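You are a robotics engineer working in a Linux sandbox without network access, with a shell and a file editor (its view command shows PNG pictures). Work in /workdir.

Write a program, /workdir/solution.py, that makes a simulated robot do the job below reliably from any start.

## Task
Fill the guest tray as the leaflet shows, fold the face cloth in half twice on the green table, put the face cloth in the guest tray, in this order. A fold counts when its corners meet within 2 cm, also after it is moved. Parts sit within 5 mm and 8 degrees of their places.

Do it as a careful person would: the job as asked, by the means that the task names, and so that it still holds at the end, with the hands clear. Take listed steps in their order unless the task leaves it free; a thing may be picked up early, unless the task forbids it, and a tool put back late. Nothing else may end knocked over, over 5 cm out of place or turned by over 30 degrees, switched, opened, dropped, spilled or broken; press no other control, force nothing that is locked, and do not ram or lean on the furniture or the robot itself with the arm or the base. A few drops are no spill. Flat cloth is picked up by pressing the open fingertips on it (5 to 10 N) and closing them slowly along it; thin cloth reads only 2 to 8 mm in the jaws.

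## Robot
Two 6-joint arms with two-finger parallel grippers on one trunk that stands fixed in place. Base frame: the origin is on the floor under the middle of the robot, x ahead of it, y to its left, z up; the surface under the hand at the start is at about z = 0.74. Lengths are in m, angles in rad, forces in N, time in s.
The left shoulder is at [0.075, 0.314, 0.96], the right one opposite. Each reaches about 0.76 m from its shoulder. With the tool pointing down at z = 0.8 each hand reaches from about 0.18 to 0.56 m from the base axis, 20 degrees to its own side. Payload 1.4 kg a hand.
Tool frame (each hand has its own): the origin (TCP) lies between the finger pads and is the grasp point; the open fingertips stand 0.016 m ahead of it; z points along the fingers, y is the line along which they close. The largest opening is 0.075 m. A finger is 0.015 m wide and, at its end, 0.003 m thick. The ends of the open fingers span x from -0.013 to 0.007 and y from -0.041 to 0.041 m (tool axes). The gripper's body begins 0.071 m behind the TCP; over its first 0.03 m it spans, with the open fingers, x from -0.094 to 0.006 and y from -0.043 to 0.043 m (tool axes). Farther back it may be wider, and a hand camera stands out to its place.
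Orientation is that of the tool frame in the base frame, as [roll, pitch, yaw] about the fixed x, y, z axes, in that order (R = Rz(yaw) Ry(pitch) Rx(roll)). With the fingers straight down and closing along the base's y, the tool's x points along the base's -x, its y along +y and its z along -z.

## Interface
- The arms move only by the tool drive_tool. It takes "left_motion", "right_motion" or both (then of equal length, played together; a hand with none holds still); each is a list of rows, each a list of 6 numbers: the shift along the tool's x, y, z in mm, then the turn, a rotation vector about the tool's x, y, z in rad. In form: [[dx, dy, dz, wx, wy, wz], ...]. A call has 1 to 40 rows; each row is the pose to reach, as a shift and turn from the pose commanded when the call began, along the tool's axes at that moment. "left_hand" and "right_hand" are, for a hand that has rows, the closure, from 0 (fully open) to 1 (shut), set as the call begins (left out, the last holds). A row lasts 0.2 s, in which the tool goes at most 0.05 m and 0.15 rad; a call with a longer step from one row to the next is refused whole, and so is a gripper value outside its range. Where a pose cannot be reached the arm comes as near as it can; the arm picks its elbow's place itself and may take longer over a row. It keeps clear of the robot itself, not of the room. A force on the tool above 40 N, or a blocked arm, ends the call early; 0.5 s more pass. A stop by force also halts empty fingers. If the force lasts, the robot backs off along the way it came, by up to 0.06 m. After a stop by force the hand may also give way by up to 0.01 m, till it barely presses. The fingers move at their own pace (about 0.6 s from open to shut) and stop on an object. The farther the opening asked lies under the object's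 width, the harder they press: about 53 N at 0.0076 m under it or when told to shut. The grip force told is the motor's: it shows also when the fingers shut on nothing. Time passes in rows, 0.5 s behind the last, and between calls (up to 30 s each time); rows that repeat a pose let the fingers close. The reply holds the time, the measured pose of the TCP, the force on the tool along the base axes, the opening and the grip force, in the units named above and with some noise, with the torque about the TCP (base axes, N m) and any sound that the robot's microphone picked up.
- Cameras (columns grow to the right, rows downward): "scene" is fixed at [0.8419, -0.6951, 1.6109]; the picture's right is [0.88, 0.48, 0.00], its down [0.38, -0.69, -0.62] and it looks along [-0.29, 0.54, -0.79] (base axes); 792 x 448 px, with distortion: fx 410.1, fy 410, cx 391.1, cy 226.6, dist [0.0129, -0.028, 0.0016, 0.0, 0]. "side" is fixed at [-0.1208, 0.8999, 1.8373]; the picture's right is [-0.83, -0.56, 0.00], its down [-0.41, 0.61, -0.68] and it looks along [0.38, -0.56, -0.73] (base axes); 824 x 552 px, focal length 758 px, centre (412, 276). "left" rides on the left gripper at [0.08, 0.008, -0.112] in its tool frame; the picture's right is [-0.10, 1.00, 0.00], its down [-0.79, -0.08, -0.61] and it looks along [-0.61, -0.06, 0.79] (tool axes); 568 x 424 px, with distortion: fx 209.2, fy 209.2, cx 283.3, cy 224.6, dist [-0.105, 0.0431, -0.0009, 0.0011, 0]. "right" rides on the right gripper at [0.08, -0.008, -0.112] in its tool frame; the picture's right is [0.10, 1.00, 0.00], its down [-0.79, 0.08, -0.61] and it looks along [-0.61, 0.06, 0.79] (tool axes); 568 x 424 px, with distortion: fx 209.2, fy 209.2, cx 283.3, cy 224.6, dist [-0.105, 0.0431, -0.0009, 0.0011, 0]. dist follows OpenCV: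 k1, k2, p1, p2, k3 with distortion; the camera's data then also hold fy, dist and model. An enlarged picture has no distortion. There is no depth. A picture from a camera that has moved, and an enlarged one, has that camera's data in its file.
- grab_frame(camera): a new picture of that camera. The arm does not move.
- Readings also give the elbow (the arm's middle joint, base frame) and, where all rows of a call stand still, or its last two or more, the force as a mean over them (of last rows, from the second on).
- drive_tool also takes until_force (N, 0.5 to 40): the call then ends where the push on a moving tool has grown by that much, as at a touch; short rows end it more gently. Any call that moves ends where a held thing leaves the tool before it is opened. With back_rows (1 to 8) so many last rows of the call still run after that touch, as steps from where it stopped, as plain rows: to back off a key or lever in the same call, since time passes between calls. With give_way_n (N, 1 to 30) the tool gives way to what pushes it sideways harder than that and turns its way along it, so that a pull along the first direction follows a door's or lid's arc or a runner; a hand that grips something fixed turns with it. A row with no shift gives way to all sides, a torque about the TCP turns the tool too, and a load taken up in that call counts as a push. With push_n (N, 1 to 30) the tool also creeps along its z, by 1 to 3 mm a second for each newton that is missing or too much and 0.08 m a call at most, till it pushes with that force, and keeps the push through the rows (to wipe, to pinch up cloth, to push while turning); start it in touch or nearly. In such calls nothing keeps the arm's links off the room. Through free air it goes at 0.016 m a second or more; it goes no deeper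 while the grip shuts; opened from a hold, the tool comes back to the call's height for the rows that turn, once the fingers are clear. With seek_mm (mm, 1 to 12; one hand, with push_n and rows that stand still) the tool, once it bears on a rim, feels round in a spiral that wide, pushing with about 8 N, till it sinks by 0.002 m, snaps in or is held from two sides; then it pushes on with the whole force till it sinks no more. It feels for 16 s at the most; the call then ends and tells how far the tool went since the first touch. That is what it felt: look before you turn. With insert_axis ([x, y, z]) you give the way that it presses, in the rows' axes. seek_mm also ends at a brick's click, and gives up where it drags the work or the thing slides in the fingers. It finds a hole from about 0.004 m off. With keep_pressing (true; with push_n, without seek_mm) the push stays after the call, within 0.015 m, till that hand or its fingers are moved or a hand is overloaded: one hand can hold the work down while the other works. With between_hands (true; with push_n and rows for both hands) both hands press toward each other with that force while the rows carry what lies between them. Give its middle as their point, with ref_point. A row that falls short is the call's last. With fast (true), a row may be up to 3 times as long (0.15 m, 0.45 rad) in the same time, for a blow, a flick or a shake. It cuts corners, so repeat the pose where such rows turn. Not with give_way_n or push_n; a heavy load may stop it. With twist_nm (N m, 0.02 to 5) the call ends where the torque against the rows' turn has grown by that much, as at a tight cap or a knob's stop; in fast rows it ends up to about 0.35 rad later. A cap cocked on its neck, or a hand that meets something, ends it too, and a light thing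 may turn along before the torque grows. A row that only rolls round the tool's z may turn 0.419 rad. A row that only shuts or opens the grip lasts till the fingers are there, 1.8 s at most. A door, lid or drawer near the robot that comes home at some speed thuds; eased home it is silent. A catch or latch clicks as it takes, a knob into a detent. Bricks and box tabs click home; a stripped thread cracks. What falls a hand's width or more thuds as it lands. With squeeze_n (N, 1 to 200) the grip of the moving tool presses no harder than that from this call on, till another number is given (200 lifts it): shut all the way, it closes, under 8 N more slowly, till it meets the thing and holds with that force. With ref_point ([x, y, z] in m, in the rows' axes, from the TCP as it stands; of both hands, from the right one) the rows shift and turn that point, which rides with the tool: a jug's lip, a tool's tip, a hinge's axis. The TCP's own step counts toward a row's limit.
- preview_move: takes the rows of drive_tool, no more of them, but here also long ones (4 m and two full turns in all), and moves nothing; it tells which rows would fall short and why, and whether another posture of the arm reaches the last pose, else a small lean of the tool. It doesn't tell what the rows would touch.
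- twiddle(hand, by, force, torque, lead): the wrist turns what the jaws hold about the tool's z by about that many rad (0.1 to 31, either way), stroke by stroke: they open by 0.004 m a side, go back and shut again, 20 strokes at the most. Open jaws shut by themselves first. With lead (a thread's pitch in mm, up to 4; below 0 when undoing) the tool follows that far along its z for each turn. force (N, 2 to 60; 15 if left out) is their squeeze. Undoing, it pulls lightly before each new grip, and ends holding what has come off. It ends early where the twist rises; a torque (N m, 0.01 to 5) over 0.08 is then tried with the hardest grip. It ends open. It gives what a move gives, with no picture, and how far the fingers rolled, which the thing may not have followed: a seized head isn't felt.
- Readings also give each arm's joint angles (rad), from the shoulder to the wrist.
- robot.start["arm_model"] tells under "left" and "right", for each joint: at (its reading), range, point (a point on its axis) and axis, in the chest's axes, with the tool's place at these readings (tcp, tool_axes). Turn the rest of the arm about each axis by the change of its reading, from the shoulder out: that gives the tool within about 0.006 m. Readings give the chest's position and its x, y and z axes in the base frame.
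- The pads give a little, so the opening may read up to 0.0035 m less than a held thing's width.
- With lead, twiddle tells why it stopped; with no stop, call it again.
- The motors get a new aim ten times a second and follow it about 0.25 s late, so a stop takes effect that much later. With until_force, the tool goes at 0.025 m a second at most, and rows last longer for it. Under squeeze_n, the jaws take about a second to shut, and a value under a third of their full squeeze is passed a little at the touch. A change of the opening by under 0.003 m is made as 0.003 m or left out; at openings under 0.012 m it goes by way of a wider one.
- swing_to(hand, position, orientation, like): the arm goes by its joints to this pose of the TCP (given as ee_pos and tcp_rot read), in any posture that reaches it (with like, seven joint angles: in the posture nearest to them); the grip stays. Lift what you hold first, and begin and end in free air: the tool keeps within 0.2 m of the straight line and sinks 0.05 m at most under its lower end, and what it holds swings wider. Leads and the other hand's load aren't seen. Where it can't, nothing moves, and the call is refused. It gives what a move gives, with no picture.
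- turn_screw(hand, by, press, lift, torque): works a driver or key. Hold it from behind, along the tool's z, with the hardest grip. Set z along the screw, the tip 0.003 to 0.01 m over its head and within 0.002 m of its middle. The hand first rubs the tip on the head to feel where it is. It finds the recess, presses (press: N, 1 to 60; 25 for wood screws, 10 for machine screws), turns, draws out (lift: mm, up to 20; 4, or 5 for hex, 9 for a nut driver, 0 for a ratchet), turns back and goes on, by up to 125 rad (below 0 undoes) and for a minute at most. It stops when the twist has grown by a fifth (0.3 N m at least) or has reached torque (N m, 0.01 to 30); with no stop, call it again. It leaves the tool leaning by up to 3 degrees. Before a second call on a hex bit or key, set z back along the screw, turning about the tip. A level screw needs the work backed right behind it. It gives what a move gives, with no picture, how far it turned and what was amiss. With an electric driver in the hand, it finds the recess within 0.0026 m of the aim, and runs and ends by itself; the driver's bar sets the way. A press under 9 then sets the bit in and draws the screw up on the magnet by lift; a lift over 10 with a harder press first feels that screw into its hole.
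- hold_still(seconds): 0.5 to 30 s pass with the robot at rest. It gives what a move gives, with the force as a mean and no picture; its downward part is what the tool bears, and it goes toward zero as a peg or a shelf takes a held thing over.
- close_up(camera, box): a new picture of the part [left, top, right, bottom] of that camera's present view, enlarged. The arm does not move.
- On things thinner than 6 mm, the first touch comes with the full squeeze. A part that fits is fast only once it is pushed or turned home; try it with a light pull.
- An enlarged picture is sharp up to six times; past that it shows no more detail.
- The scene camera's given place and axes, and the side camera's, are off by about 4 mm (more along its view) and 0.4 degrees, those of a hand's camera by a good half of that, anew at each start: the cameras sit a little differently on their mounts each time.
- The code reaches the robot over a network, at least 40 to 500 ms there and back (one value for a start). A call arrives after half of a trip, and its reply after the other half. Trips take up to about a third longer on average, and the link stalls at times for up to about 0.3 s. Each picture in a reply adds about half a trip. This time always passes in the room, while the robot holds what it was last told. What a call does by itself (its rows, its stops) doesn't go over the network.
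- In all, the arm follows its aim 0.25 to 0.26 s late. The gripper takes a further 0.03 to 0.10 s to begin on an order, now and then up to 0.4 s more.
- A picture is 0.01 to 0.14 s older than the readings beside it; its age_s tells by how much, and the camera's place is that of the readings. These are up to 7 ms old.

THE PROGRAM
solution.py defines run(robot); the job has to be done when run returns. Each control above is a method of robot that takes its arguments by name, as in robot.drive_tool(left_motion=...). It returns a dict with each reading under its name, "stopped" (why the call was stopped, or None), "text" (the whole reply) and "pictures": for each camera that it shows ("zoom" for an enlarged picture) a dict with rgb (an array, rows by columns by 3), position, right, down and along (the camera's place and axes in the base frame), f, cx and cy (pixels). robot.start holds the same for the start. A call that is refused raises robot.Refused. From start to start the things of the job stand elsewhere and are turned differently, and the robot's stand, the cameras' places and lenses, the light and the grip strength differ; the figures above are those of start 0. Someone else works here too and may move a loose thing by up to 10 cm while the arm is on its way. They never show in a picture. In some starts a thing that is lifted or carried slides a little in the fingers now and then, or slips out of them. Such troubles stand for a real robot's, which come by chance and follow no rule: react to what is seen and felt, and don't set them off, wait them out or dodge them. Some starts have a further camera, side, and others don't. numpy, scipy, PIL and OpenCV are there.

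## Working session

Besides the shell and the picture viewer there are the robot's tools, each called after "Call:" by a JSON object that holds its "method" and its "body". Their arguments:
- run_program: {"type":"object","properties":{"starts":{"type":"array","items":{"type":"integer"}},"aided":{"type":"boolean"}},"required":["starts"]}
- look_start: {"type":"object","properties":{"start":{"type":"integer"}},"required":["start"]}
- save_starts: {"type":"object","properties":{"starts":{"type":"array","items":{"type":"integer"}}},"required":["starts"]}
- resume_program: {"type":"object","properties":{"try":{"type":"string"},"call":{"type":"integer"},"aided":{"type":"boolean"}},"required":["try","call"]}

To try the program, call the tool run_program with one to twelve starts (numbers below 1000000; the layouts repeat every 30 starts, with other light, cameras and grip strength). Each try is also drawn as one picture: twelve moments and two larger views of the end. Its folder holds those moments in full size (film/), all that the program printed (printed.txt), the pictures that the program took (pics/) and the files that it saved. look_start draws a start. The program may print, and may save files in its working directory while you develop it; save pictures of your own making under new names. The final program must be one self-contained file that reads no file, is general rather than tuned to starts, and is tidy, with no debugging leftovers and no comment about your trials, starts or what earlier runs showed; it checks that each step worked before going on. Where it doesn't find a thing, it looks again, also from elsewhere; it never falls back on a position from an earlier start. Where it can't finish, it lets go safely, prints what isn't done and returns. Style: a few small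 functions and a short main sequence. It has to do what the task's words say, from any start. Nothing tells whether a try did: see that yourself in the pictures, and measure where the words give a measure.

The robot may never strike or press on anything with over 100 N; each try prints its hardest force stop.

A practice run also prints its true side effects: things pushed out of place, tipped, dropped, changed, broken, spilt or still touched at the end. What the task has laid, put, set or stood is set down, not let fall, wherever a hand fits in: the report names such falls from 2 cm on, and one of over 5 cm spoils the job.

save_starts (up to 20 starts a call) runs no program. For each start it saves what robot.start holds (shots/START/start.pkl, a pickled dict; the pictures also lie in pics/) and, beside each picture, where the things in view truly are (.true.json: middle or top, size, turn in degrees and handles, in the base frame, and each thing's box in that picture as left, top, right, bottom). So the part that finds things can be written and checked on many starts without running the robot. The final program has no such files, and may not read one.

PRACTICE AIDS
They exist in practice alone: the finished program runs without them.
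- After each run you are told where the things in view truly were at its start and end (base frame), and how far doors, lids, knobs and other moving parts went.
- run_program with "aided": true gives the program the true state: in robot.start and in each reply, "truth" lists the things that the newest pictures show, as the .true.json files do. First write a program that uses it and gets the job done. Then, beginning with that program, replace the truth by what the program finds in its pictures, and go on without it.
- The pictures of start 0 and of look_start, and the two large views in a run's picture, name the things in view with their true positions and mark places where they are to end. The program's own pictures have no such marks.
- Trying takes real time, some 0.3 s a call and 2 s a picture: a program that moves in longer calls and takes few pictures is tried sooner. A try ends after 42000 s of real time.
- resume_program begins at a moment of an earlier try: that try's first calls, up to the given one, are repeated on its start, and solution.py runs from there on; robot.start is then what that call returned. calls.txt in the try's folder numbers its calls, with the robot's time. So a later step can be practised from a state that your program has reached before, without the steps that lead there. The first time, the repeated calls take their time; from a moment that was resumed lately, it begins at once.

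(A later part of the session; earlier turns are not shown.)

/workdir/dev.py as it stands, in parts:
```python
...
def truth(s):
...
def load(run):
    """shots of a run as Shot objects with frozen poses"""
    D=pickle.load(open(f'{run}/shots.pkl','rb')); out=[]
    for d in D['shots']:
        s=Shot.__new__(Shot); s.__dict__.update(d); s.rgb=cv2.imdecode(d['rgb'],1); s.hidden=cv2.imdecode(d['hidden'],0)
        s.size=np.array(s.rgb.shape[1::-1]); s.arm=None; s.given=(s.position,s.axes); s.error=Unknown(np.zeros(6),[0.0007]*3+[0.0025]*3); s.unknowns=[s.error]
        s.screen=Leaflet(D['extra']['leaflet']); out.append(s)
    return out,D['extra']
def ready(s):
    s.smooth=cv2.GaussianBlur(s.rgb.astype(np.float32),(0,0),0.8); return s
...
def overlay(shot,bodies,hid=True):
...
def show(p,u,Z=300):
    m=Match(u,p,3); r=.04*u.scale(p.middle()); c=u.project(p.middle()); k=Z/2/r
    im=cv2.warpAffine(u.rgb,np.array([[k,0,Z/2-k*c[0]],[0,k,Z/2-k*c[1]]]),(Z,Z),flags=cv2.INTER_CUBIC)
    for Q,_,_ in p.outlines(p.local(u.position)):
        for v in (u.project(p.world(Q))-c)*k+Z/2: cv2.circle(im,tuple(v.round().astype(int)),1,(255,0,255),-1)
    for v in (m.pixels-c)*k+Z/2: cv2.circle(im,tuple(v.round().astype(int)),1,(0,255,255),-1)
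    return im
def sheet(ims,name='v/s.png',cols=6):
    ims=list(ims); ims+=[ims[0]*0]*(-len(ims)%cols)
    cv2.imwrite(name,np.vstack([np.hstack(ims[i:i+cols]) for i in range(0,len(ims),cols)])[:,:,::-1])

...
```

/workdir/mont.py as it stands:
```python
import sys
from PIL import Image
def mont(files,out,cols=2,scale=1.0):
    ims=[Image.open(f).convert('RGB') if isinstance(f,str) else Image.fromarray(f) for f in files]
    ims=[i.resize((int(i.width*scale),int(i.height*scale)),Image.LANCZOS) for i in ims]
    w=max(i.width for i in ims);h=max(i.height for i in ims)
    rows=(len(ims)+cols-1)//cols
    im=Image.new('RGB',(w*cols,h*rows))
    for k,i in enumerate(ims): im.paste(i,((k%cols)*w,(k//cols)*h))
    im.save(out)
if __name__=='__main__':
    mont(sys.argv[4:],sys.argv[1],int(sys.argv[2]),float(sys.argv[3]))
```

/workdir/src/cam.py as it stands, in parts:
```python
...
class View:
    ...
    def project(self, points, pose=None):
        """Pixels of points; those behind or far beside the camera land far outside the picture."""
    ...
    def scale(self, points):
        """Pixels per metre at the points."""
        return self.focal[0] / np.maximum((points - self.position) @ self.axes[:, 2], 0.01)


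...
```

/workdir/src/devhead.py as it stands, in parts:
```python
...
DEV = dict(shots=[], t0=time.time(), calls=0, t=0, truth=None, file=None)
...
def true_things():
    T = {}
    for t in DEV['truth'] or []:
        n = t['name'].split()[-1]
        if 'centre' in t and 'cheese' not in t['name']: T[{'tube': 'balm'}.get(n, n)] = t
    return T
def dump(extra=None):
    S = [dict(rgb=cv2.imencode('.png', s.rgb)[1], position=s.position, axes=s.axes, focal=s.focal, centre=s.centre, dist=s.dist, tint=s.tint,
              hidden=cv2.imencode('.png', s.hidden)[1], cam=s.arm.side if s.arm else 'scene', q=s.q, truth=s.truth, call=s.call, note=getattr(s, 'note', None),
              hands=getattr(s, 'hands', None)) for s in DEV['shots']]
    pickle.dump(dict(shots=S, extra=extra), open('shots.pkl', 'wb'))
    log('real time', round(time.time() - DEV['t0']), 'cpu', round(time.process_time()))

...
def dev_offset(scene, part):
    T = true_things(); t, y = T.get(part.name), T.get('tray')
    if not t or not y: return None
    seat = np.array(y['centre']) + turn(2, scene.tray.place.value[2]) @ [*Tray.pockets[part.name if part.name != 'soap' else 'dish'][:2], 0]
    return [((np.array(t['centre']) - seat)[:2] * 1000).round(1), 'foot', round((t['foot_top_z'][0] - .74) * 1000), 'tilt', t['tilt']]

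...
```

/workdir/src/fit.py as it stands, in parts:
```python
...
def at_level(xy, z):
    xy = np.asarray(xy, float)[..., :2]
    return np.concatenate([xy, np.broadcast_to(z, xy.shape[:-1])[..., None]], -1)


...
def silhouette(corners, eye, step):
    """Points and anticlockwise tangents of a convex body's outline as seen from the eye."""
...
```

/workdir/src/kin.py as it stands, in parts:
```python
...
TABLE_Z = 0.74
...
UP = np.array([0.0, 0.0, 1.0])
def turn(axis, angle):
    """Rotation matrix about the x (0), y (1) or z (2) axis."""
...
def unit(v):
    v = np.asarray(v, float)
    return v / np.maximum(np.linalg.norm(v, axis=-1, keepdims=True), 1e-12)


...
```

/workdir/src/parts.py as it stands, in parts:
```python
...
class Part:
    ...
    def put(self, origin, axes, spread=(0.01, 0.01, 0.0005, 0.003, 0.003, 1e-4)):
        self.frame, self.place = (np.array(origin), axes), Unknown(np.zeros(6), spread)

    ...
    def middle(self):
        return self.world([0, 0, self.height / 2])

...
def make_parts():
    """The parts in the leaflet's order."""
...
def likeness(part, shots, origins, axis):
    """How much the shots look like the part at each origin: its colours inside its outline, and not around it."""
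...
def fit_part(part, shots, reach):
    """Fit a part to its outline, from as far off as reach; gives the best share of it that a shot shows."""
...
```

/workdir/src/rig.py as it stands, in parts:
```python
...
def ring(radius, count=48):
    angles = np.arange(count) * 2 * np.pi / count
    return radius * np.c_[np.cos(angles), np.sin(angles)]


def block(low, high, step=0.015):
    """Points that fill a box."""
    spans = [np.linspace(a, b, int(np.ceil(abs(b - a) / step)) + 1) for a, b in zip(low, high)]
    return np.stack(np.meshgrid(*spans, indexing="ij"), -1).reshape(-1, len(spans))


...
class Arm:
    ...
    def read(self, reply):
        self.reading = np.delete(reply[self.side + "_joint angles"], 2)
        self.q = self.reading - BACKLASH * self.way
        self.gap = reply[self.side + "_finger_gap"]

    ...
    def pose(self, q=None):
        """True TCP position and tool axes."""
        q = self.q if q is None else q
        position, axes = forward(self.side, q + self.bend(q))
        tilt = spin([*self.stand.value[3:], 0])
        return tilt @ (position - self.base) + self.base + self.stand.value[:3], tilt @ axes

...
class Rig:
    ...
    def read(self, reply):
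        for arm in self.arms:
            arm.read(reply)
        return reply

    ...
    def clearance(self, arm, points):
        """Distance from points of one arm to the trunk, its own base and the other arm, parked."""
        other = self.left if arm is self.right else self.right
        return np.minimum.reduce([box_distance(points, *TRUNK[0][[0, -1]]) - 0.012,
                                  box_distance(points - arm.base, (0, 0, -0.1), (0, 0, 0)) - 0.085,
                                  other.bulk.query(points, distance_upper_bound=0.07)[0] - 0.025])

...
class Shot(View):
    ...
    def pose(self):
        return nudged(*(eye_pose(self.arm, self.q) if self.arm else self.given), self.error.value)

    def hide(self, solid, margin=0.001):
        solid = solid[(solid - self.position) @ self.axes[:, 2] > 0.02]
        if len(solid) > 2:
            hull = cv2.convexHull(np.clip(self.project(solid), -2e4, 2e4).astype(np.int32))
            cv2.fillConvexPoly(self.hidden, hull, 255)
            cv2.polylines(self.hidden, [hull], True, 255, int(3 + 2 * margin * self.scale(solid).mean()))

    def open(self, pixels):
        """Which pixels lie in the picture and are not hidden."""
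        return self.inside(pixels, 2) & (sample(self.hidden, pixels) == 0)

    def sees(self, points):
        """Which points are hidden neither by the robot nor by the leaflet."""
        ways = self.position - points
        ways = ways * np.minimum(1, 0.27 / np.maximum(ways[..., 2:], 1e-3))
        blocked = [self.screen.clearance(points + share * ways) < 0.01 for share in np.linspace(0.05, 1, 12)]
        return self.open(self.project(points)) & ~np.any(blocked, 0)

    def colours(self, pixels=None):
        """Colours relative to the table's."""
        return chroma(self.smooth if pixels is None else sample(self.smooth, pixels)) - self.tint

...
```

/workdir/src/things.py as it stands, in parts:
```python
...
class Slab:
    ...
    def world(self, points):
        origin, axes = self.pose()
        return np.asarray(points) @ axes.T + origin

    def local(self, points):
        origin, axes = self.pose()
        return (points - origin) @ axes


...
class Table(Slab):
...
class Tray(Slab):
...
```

```bash
cd /workdir && grep -H "TROUBLE\|STOPPED\|  >>\|rubbed\|SAVED\|real time" runs/011_start*/log.txt | sed 's/runs.011_start//; s/.log.txt//' | cut -c1-170
```

```text
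0:[c89 t152 p27] rubbed [-0.5392, 0.1935, 6.2419] true offset [[2.1, -1.2], foot, 10, tilt, 2]
0:[c183 t334 p54] SAVED state.pkl 183
0:[c183 t334 p54] real time 367 cpu 28
1:[c124 t240 p37] TROUBLE the pot is not where it was
1:[c198 t412 p61] rubbed [-3.369, -0.6388, -0.7309] true offset [[2.6, 0.5], foot, 17, tilt, 2]
1:[c205 t425 p63] SAVED state.pkl 205
1:[c205 t425 p63] real time 470 cpu 39
11:[c77 t127 p24] rubbed [0.4123, 1.6763, 8.9573] true offset [[-0.1, -1.9], foot, 8, tilt, 0]
11:[c180 t343 p53] rubbed [-1.4452, -0.668, -0.9193] true offset [[3.1, 2.4], foot, 18, tilt, 2]
11:[c190 t359 p55] SAVED state.pkl 190
11:[c190 t359 p55] real time 399 cpu 30
2:[c195 t357 p57] SAVED state.pkl 195
2:[c195 t357 p57] real time 389 cpu 31
20:[c76 t123 p24] TROUBLE the dish is not where it was
20:[c96 t161 p32] TROUBLE the dish is not where it was
20:[c168 t299 p53] TROUBLE the pot is not where it was
20:[c186 t334 p61] TROUBLE the pot is not where it was
20:[c204 t370 p69] TROUBLE the pot is not where it was
20:[c222 t405 p77] TROUBLE the pot is not where it was
20:[c254 t473 p88] TROUBLE the pot is not where it was
20:[c272 t508 p96] TROUBLE the pot is not where it was
20:[c288 t537 p103] real time 538 cpu 51
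3:[c183 t329 p53] rubbed [-2.3106, -0.0964, -0.4025] true offset [[1.4, -0.7], foot, 18, tilt, 1]
3:[c192 t343 p55] SAVED state.pkl 192
3:[c192 t343 p55] real time 375 cpu 30
4:[c180 t342 p51] rubbed [-1.0006, 0.2103, 12.5178] true offset [[0.8, -1.4], foot, 6, tilt, 0]
4:[c216 t413 p60] SAVED state.pkl 216
4:[c216 t413 p60] real time 439 cpu 33
5:[c76 t143 p24] TROUBLE the dish is not where it was
5:[c96 t185 p32] TROUBLE the dish is not where it was
5:[c244 t517 p76] SAVED state.pkl 244
5:[c244 t517 p76] real time 525 cpu 44
6:[c76 t148 p24] TROUBLE the dish is not where it was
6:[c96 t193 p32] TROUBLE the dish is not where it was
6:[c116 t237 p40] TROUBLE the dish is not where it was
6:[c136 t281 p48] TROUBLE the dish is not where it was
6:[c156 t326 p56] TROUBLE the dish is not where it was
6:[c176 t371 p64] TROUBLE the dish is not where it was
6:[c194 t407 p71] real time 389 cpu 43
7:[c91 t152 p27] rubbed [-0.7289, -0.5656, -0.4629] true offset [[1.6, 0.4], foot, 13, tilt, 3]
7:[c98 t167 p28] rubbed [-1.002, -0.2522, 0.6608] true offset [[1.0, 1.1], foot, 12, tilt, 4]
7:[c105 t182 p29] rubbed [-0.6133, 0.0391, 1.9079] true offset [[0.9, 0.2], foot, 12, tilt, 5]
7:[c110 t195 p30] rubbed [-0.4484, 0.786, 3.106] true offset [[0.7, -0.7], foot, 12, tilt, 5]
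7:[c110 t195 p30] TROUBLE the dish does not go into its place
7:[c136 t244 p39] rubbed [-0.238, -0.5457, 1.5132] true offset [[1.1, 1.0], foot, 12, tilt, 6]
7:[c143 t260 p40] rubbed [0.0402, -0.9313, 2.3246] true offset [[0.7, 0.3], foot, 12, tilt, 6]
7:[c150 t275 p41] rubbed [-0.8771, -0.5357, 2.3481] true offset [[0.7, 0.3], foot, 12, tilt, 5]
7:[c157 t290 p42] rubbed [-1.4787, -0.1947, 2.7879] true offset [[1.0, -0.9], foot, 12, tilt, 4]
7:[c157 t290 p42] TROUBLE the dish does not go into its place
7:[c183 t340 p51] rubbed [-0.3541, -1.6298, 1.4917] true offset [[1.0, 1.1], foot, 12, tilt, 5]
7:[c190 t355 p52] rubbed [-2.5218, -2.1799, 1.0521] true offset [[3.6, 1.4], foot, 13, tilt, 6]
7:[c197 t370 p53] rubbed [-1.598, -0.2927, 2.3119] true offset [[0.8, 0.2], foot, 12, tilt, 4]
7:[c234 t443 p62] rubbed [1.0886, -0.5432, 7.0512] true offset [[1.6, 4.5], foot, 19, tilt, 2]
7:[c265 t512 p70] rubbed [-0.8393, 0.4638, 10.8821] true offset [[-0.1, -0.2], foot, 6, tilt, 0]
7:[c283 t551 p75] TROUBLE the candle is not where it was
7:[c301 t585 p83] TROUBLE the candle is not where it was
7:[c319 t618 p91] TROUBLE the candle is not where it was
7:[c337 t652 p99] TROUBLE the candle is not where it was
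7:[c355 t686 p107] TROUBLE the candle is not where it was
7:[c373 t719 p115] TROUBLE the candle is not where it was
7:[c389 t748 p122] real time 824 cpu 48
8:[c109 t216 p33]   >> stopped in row 5 (right hand): the held thing left the tool; the commanded pose is now the measured one
8:[c109 t216 p33] STOPPED stopped in row 5 (right hand): the held thing left the tool; the commanded pose is now the measured one []
8:[c110 t217 p33] TROUBLE the move was cut short
8:[c197 t395 p60] TROUBLE the balm is not in the fingers
8:[c222 t444 p69] TROUBLE the balm is not in the fingers
8:[c247 t494 p78] TROUBLE the balm is not in the fingers
8:[c295 t593 p92] rubbed [-2.7995, -0.7662, 1.0707] true offset [[2.0, 0.7], foot, 18, tilt, 2]
8:[c303 t608 p94] SAVED state.pkl 303
8:[c303 t608 p94] real time 583 cpu 39
9:[c105 t194 p32] TROUBLE the soap is not where it was
9:[c156 t302 p48] rubbed [-3.4612, 8.6222, 0.0897] true offset [[7.2, -7.4], foot, 16, tilt, 3]
9:[c222 t436 p65] rubbed [-8.8758, -3.2136, 2.4077] true offset [[4.6, 0.8], foot, 15, tilt, 13]
9:[c227 t450 p66] rubbed [-8.0868, -3.7016, 3.5717] true offset [[2.7, -0.2], foot, 16, tilt, 24]
9:[c237 t466 p68] SAVED state.pkl 237
9:[c237 t466 p68] real time 504 cpu 40
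```

```bash
cd /workdir && for s in 1 5 6 7 9 20; do grep -B7 "not where" runs/011_start$s/log.txt | awk -v s=$s '/locate/{L[$5]=$0} /TROUBLE/{print s, L[$6]}' | head -4; done; cat > /tmp/a.py <<'E'
exec(open('dev.py').read())
ims=[]
for s,k,n in ((1,37,'pot'),(5,24,'dish'),(6,24,'dish'),(7,75,'candle'),(9,32,'soap'),(20,24,'dish'),(20,53,'pot'),(20,88,'pot')):
    shots,ex=load(f'runs/011_start{s}'); u=ready(shots[k]); p=[x for x in make_parts() if x.name==n][0]
    DEV['truth']=u.truth; t=true_things().get(n)
    if t is None: print(s,'no truth'); ims+=[cv2.resize(u.rgb,(400,300)),np.zeros((300,400,3),np.uint8)]; continue
    p.put(at_level(t['centre'],TABLE_Z),np.eye(3)); sh=fit_part(p,[u],.006); o=p.pose()[0]
    print(s,n,t['centre'],o,'share',round(sh,2),'like',likeness(p,[u],o[None],UP),'tint',u.tint,'top',u.colours(u.project(p.world([[.85*p.radius,0,p.height],[0,0,p.height]]))).round(2).tolist())
    ims+=[cv2.resize(overlay(u,[]),(400,300),interpolation=cv2.INTER_AREA),np.pad(show(p,u),((0,0),(0,100),(0,0)))]
sheet(ims,cols=4)
E
python3 /tmp/a.py
```

```text
1 [c124 t240 p37] locate pot 0.7803 [0.2914, -0.0006, 0.74]
5 [c76 t143 p24] locate dish 1.0413 [0.3342, -0.062, 0.7407]
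5 [c96 t185 p32] locate dish 0.9098 [0.3346, -0.0597, 0.7402]
6 [c76 t148 p24] locate dish 0.5124 [0.3563, -0.0034, 0.74]
6 [c96 t193 p32] locate dish 0.6347 [0.3615, -0.0063, 0.7404]
6 [c116 t237 p40] locate dish 0.694 [0.3614, -0.007, 0.7399]
6 [c136 t281 p48] locate dish 0.6348 [0.3614, -0.007, 0.7398]
7 [c283 t551 p75] locate candle 0.593 [0.2983, -0.001, 0.74]
7 [c301 t585 p83] locate candle 0.6468 [0.2972, -0.0009, 0.7398]
7 [c319 t618 p91] locate candle 0.6644 [0.2973, -0.0007, 0.7399]
7 [c337 t652 p99] locate candle 0.6281 [0.2973, -0.0006, 0.74]
9 [c105 t194 p32] locate soap 0.0 [0.2902, -0.0079, 0.74]
20 [c76 t123 p24] locate dish 0.5366 [0.3451, 0.0502, 0.74]
20 [c96 t161 p32] locate dish 0.6527 [0.3464, 0.0458, 0.7397]
20 [c168 t299 p53] locate pot 0.785 [0.7538, 0.2322, 0.7399]
20 [c186 t334 p61] locate pot 0.8785 [0.7509, 0.2293, 0.7402]
1 pot [0.273, -0.056, 0.761] [ 0.2737 -0.057   0.7397] share 0.4 like [0.3828] tint [ 0.0144 -0.3638  5.183 ] top [[0.18000000715255737, 0.07000000029802322, -1.7100000381469727], [0.20000000298023224, 0.10999999940395355, -1.7599999904632568]]
5 dish [0.336, -0.062, 0.751] [ 0.3342 -0.062   0.7407] share 0.96 like [0.081] tint [-0.0381 -0.3121  5.1914] top [[0.1899999976158142, 0.0, -0.49000000953674316], [0.18000000715255737, -0.009999999776482582, -0.5099999904632568]]
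6 dish [0.356, -0.004, 0.751] [ 0.3618 -0.0073  0.7403] share 0.51 like [0.0189] tint [ 0.0008 -0.3223  5.2706] top [[0.18000000715255737, -0.07999999821186066, -0.5899999737739563], [0.1599999964237213, -0.07000000029802322, -0.6299999952316284]]
7 candle [0.3, 0.0, 0.765] [ 0.2971 -0.0008  0.7399] share 0.4 like [0.1532] tint [-0.0283 -0.2764  5.124 ] top [[0.2199999988079071, -0.11999999731779099, 0.09000000357627869], [0.44999998807907104, -0.3400000035762787, -0.6600000262260437]]
9 soap [0.289, 0.091, 0.754] [0.289 0.091 0.74 ] share 0 like [0.] tint [-0.0942 -0.3108  5.3242] top [[0.05999999865889549, -0.03999999910593033, 0.23000000417232513], [0.10999999940395355, 0.15000000596046448, -1.2999999523162842]]
20 dish [0.352, 0.046, 0.751] [0.3457 0.0475 0.7399] share 0.29 like [0.2485] tint [ 0.0376 -0.2979  5.2106] top [[0.05999999865889549, 0.12999999523162842, 0.07999999821186066], [0.05000000074505806, 0.14000000059604645, 0.1899999976158142]]
20 pot [0.756, 0.228, 0.761] [0.7688 0.2287 0.7409] share 0.45 like [0.3218] tint [-0.0131 -0.3451  5.0689] top [[0.05999999865889549, 0.23999999463558197, 0.019999999552965164], [0.07000000029802322, 0.2199999988079071, -0.17000000178813934]]
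20 pot [0.354, 0.068, 0.761] [0.3477 0.0688 0.7399] share 0.37 like [0.3709] tint [ 0.0343 -0.3002  5.2847] top [[0.1599999964237213, 0.009999999776482582, -1.600000023841858], [0.17000000178813934, -0.019999999552965164, -1.75]]
```

View /workdir/v/s.png

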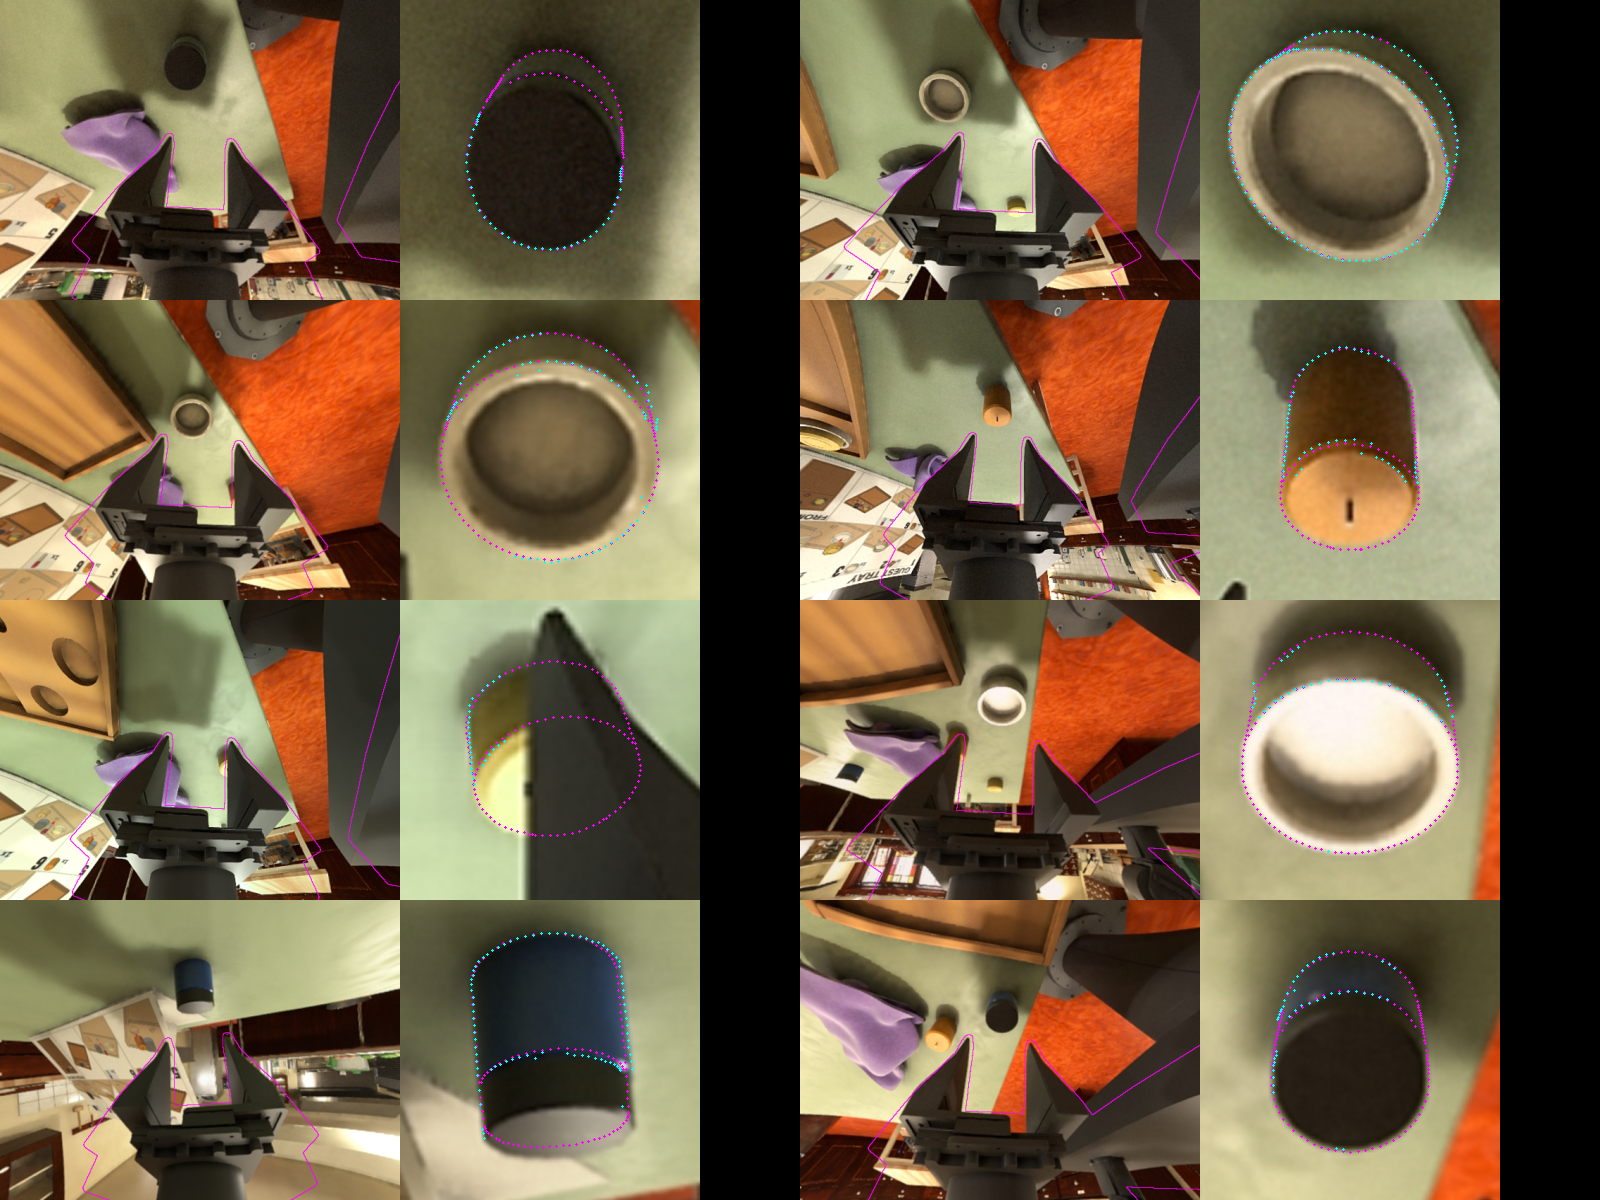

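```bash
cd /workdir && python3 -c "import matplotlib" ; cat > /tmp/a.py <<'E'
exec(open('dev.py').read())
rng=np.random.default_rng(0); D={}
one=lambda c:np.ones(c.shape[:-1])*1.0
def add(k,u,P):
    px=u.project(P); ok=u.sees(P); D.setdefault(k,[]).append(u.colours(px)[ok])
for s in (0,1,2,3,4,5,6,7,8,9,11,20):
    shots,ex=load(f'runs/011_start{s}'); T0=truth(s); d=ex['table'][:2]-T0['table']['c'][:2]; table=Table(ex['table'])
    for k,u in enumerate(shots):
        if k>70 or k<1: continue
        ready(u); DEV['truth']=u.truth; T=true_things(); tray=Tray([*(T0['tray']['c'][:2]+d),np.radians(T0['tray']['yaw'])]); keep_h=u.hidden.copy()
        for p in make_parts():
            t=T.get(p.name)
            if not t or t['tilt']>3: continue
            p.put(at_level(t['centre'][:2]+d,t['foot_top_z'][0]),np.eye(3)); p.head=p.foot=one
            if u.scale(p.middle())<600 or not u.sees(p.world(p.corners)).mean()>.6: continue
            p.outlines=lambda eye,p=p:[(*silhouette(p.corners,eye,.002),lambda i,o:one(i))]
            if fit_part(p,[u],.003)<.7: continue
            e=unit(p.local(u.position)*[1,1,0]); side=np.array([turn(2,a)@e for a in (-.8,-.4,0,.4,.8)])*p.radius
            add(p.name+' top',u,p.world(at_level(ring(.026 if p.name=='dish' else .6*p.radius,5),p.height)))
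            if p.name=='dish': add('dish in',u,p.world(at_level(ring(.015,5),p.height)))
            if unit(u.position-p.middle())[2]<.93:
                add(p.name+' lo',u,p.world(side+.35*p.height*UP)); add(p.name+' hi',u,p.world(side+.8*p.height*UP))
        G=table.world(at_level(rng.uniform(-.33,.2,(60,2))*[1,0]+rng.uniform(-.43,.43,(60,2))*[0,1],0))
        if s!=20: add('wood',u,tray.world(at_level(rng.uniform(-.07,.07,(6,2))+[0,-.06],.006)))
        add('cloth',u,T0['cloth']['c']+rng.uniform(-.02,.02,(6,3))*[1,1,0])
        for n,t in {**T0,**{k:dict(v,c=np.array(v['centre'])) for k,v in T.items()}}.items():
            if n in('dish','soap','pot','candle','balm'): u.hide(t['c']+block([-.04]*3,[.04]*3,1))
        u.hide(T0['cloth']['c']+block([-.11,-.15,-.02],[.11,.15,.04],.05)); u.hide(tray.world(block([-.2,-.2,0],[.2,.2,.03],.05)))
        add('table',u,G[u.screen.clearance(G)>.02]); u.smooth=None
pickle.dump({k:np.concatenate(v) for k,v in D.items()},open('/tmp/col.pkl','wb'))
E
time python3 /tmp/a.py; cat > /tmp/b.py <<'E'
exec(open('dev.py').read())
D=pickle.load(open('/tmp/col.pkl','rb'))
def plot(groups,i,j,R):
    im=np.full((400,620,3),255,np.uint8); f=lambda x,y:(int((x-R[i][0])/(R[i][1]-R[i][0])*620),int(400-(y-R[j][0])/(R[j][1]-R[j][0])*400))
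    for v in np.arange(-3,3,.2):
        cv2.line(im,f(v,-9),f(v,9),(220,220,220)); cv2.putText(im,f'{v:.1f}',(f(v,0)[0],396),0,.33,(0,0,0))
        cv2.line(im,f(-9,v),f(9,v),(220,220,220)); cv2.putText(im,f'{v:.1f}',(0,f(0,v)[1]),0,.33,(0,0,0))
    for k,c in groups:
        for p in D[k][::max(1,len(D[k])//2500)]: cv2.circle(im,f(p[i],p[j]),1,c,-1)
    cv2.putText(im,'abL'[j]+' vs '+'abL'[i],(40,15),0,.5,(0,0,0)); return im
ims=[]
for G,R in (([('table',(0,200,0)),('dish lo',(200,150,255)),('balm lo',(0,200,255)),('dish in',(255,0,0)),('dish top',(0,0,255)),('pot top',(0,0,0)),('pot hi',(150,150,150))],[(-.3,.5),(-.6,.6),(-2.4,.8)]),
  ([('table',(0,200,0)),('wood',(140,70,0)),('soap lo',(170,170,0)),('soap top',(255,220,0)),('candle lo',(255,0,0)),('candle top',(255,130,80)),('cloth',(160,0,255)),('pot lo',(0,0,255)),('balm top',(255,0,160)),('balm hi',(150,0,80))],[(-.5,1.4),(-1.6,1.2),(-2.4,.8)])):
    ims+=[plot(G,2,0,R),plot(G,2,1,R),plot(G,1,0,R)]
sheet(ims,cols=3)
E
python3 /tmp/b.py
```

```text
Traceback (most recent call last):
  File "<string>", line 1, in <module>
    import matplotlib
ModuleNotFoundError: No module named 'matplotlib'

real	0m22.487s
user	0m22.306s
sys	0m0.260s
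```

View /workdir/v/s.png

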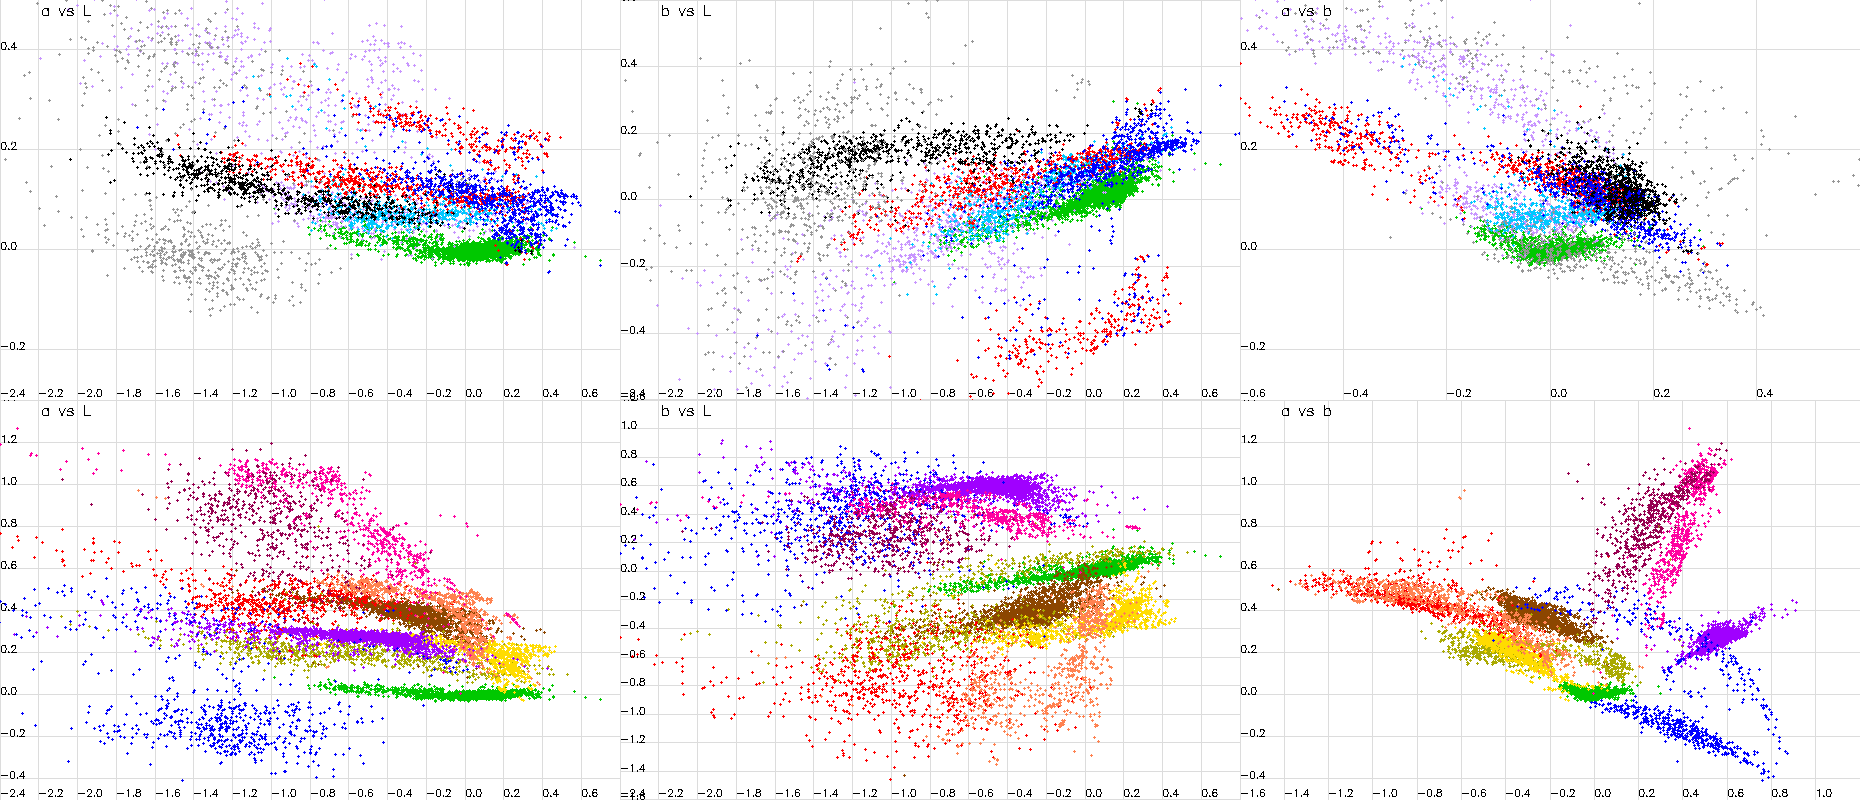

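```bash
cd /workdir && wc -l src/*.py && cat mk.sh && ls exp runs
```

```text
   53 src/cam.py
   70 src/devhead.py
   63 src/edge0.py
  143 src/fit.py
   80 src/kin.py
  130 src/parts.py
  343 src/rig.py
  179 src/scene.py
  301 src/stow.py
   58 src/survey.py
  134 src/things.py
 1554 total
#!/bin/bash
# mk.sh exp/file.py : dev build
cd /workdir; (for f in $(cat src/ORDER); do cat src/$f.py; done; cat src/devhead.py; cat "$@") > solution.py; python3 -m py_compile solution.py; date
exp:
base.py
cal1.py
cal2.py
cal3.py
e1.py
e2.py
e3.py
e4.py
e5.py

runs:
003_start0
003_start1
003_start18
004_start0
005_start0
005_start1
005_start2
006_start0
006_start2
007_start22
007_start27
007_start6
008_start36
009_start0
009_start11
009_start14
009_start18
009_start20
009_start3
009_start4
009_start9
010_start0
010_start11
010_start3
011_start0
011_start1
011_start11
011_start2
011_start20
011_start3
011_start4
011_start5
011_start6
011_start7
011_start8
011_start9
```

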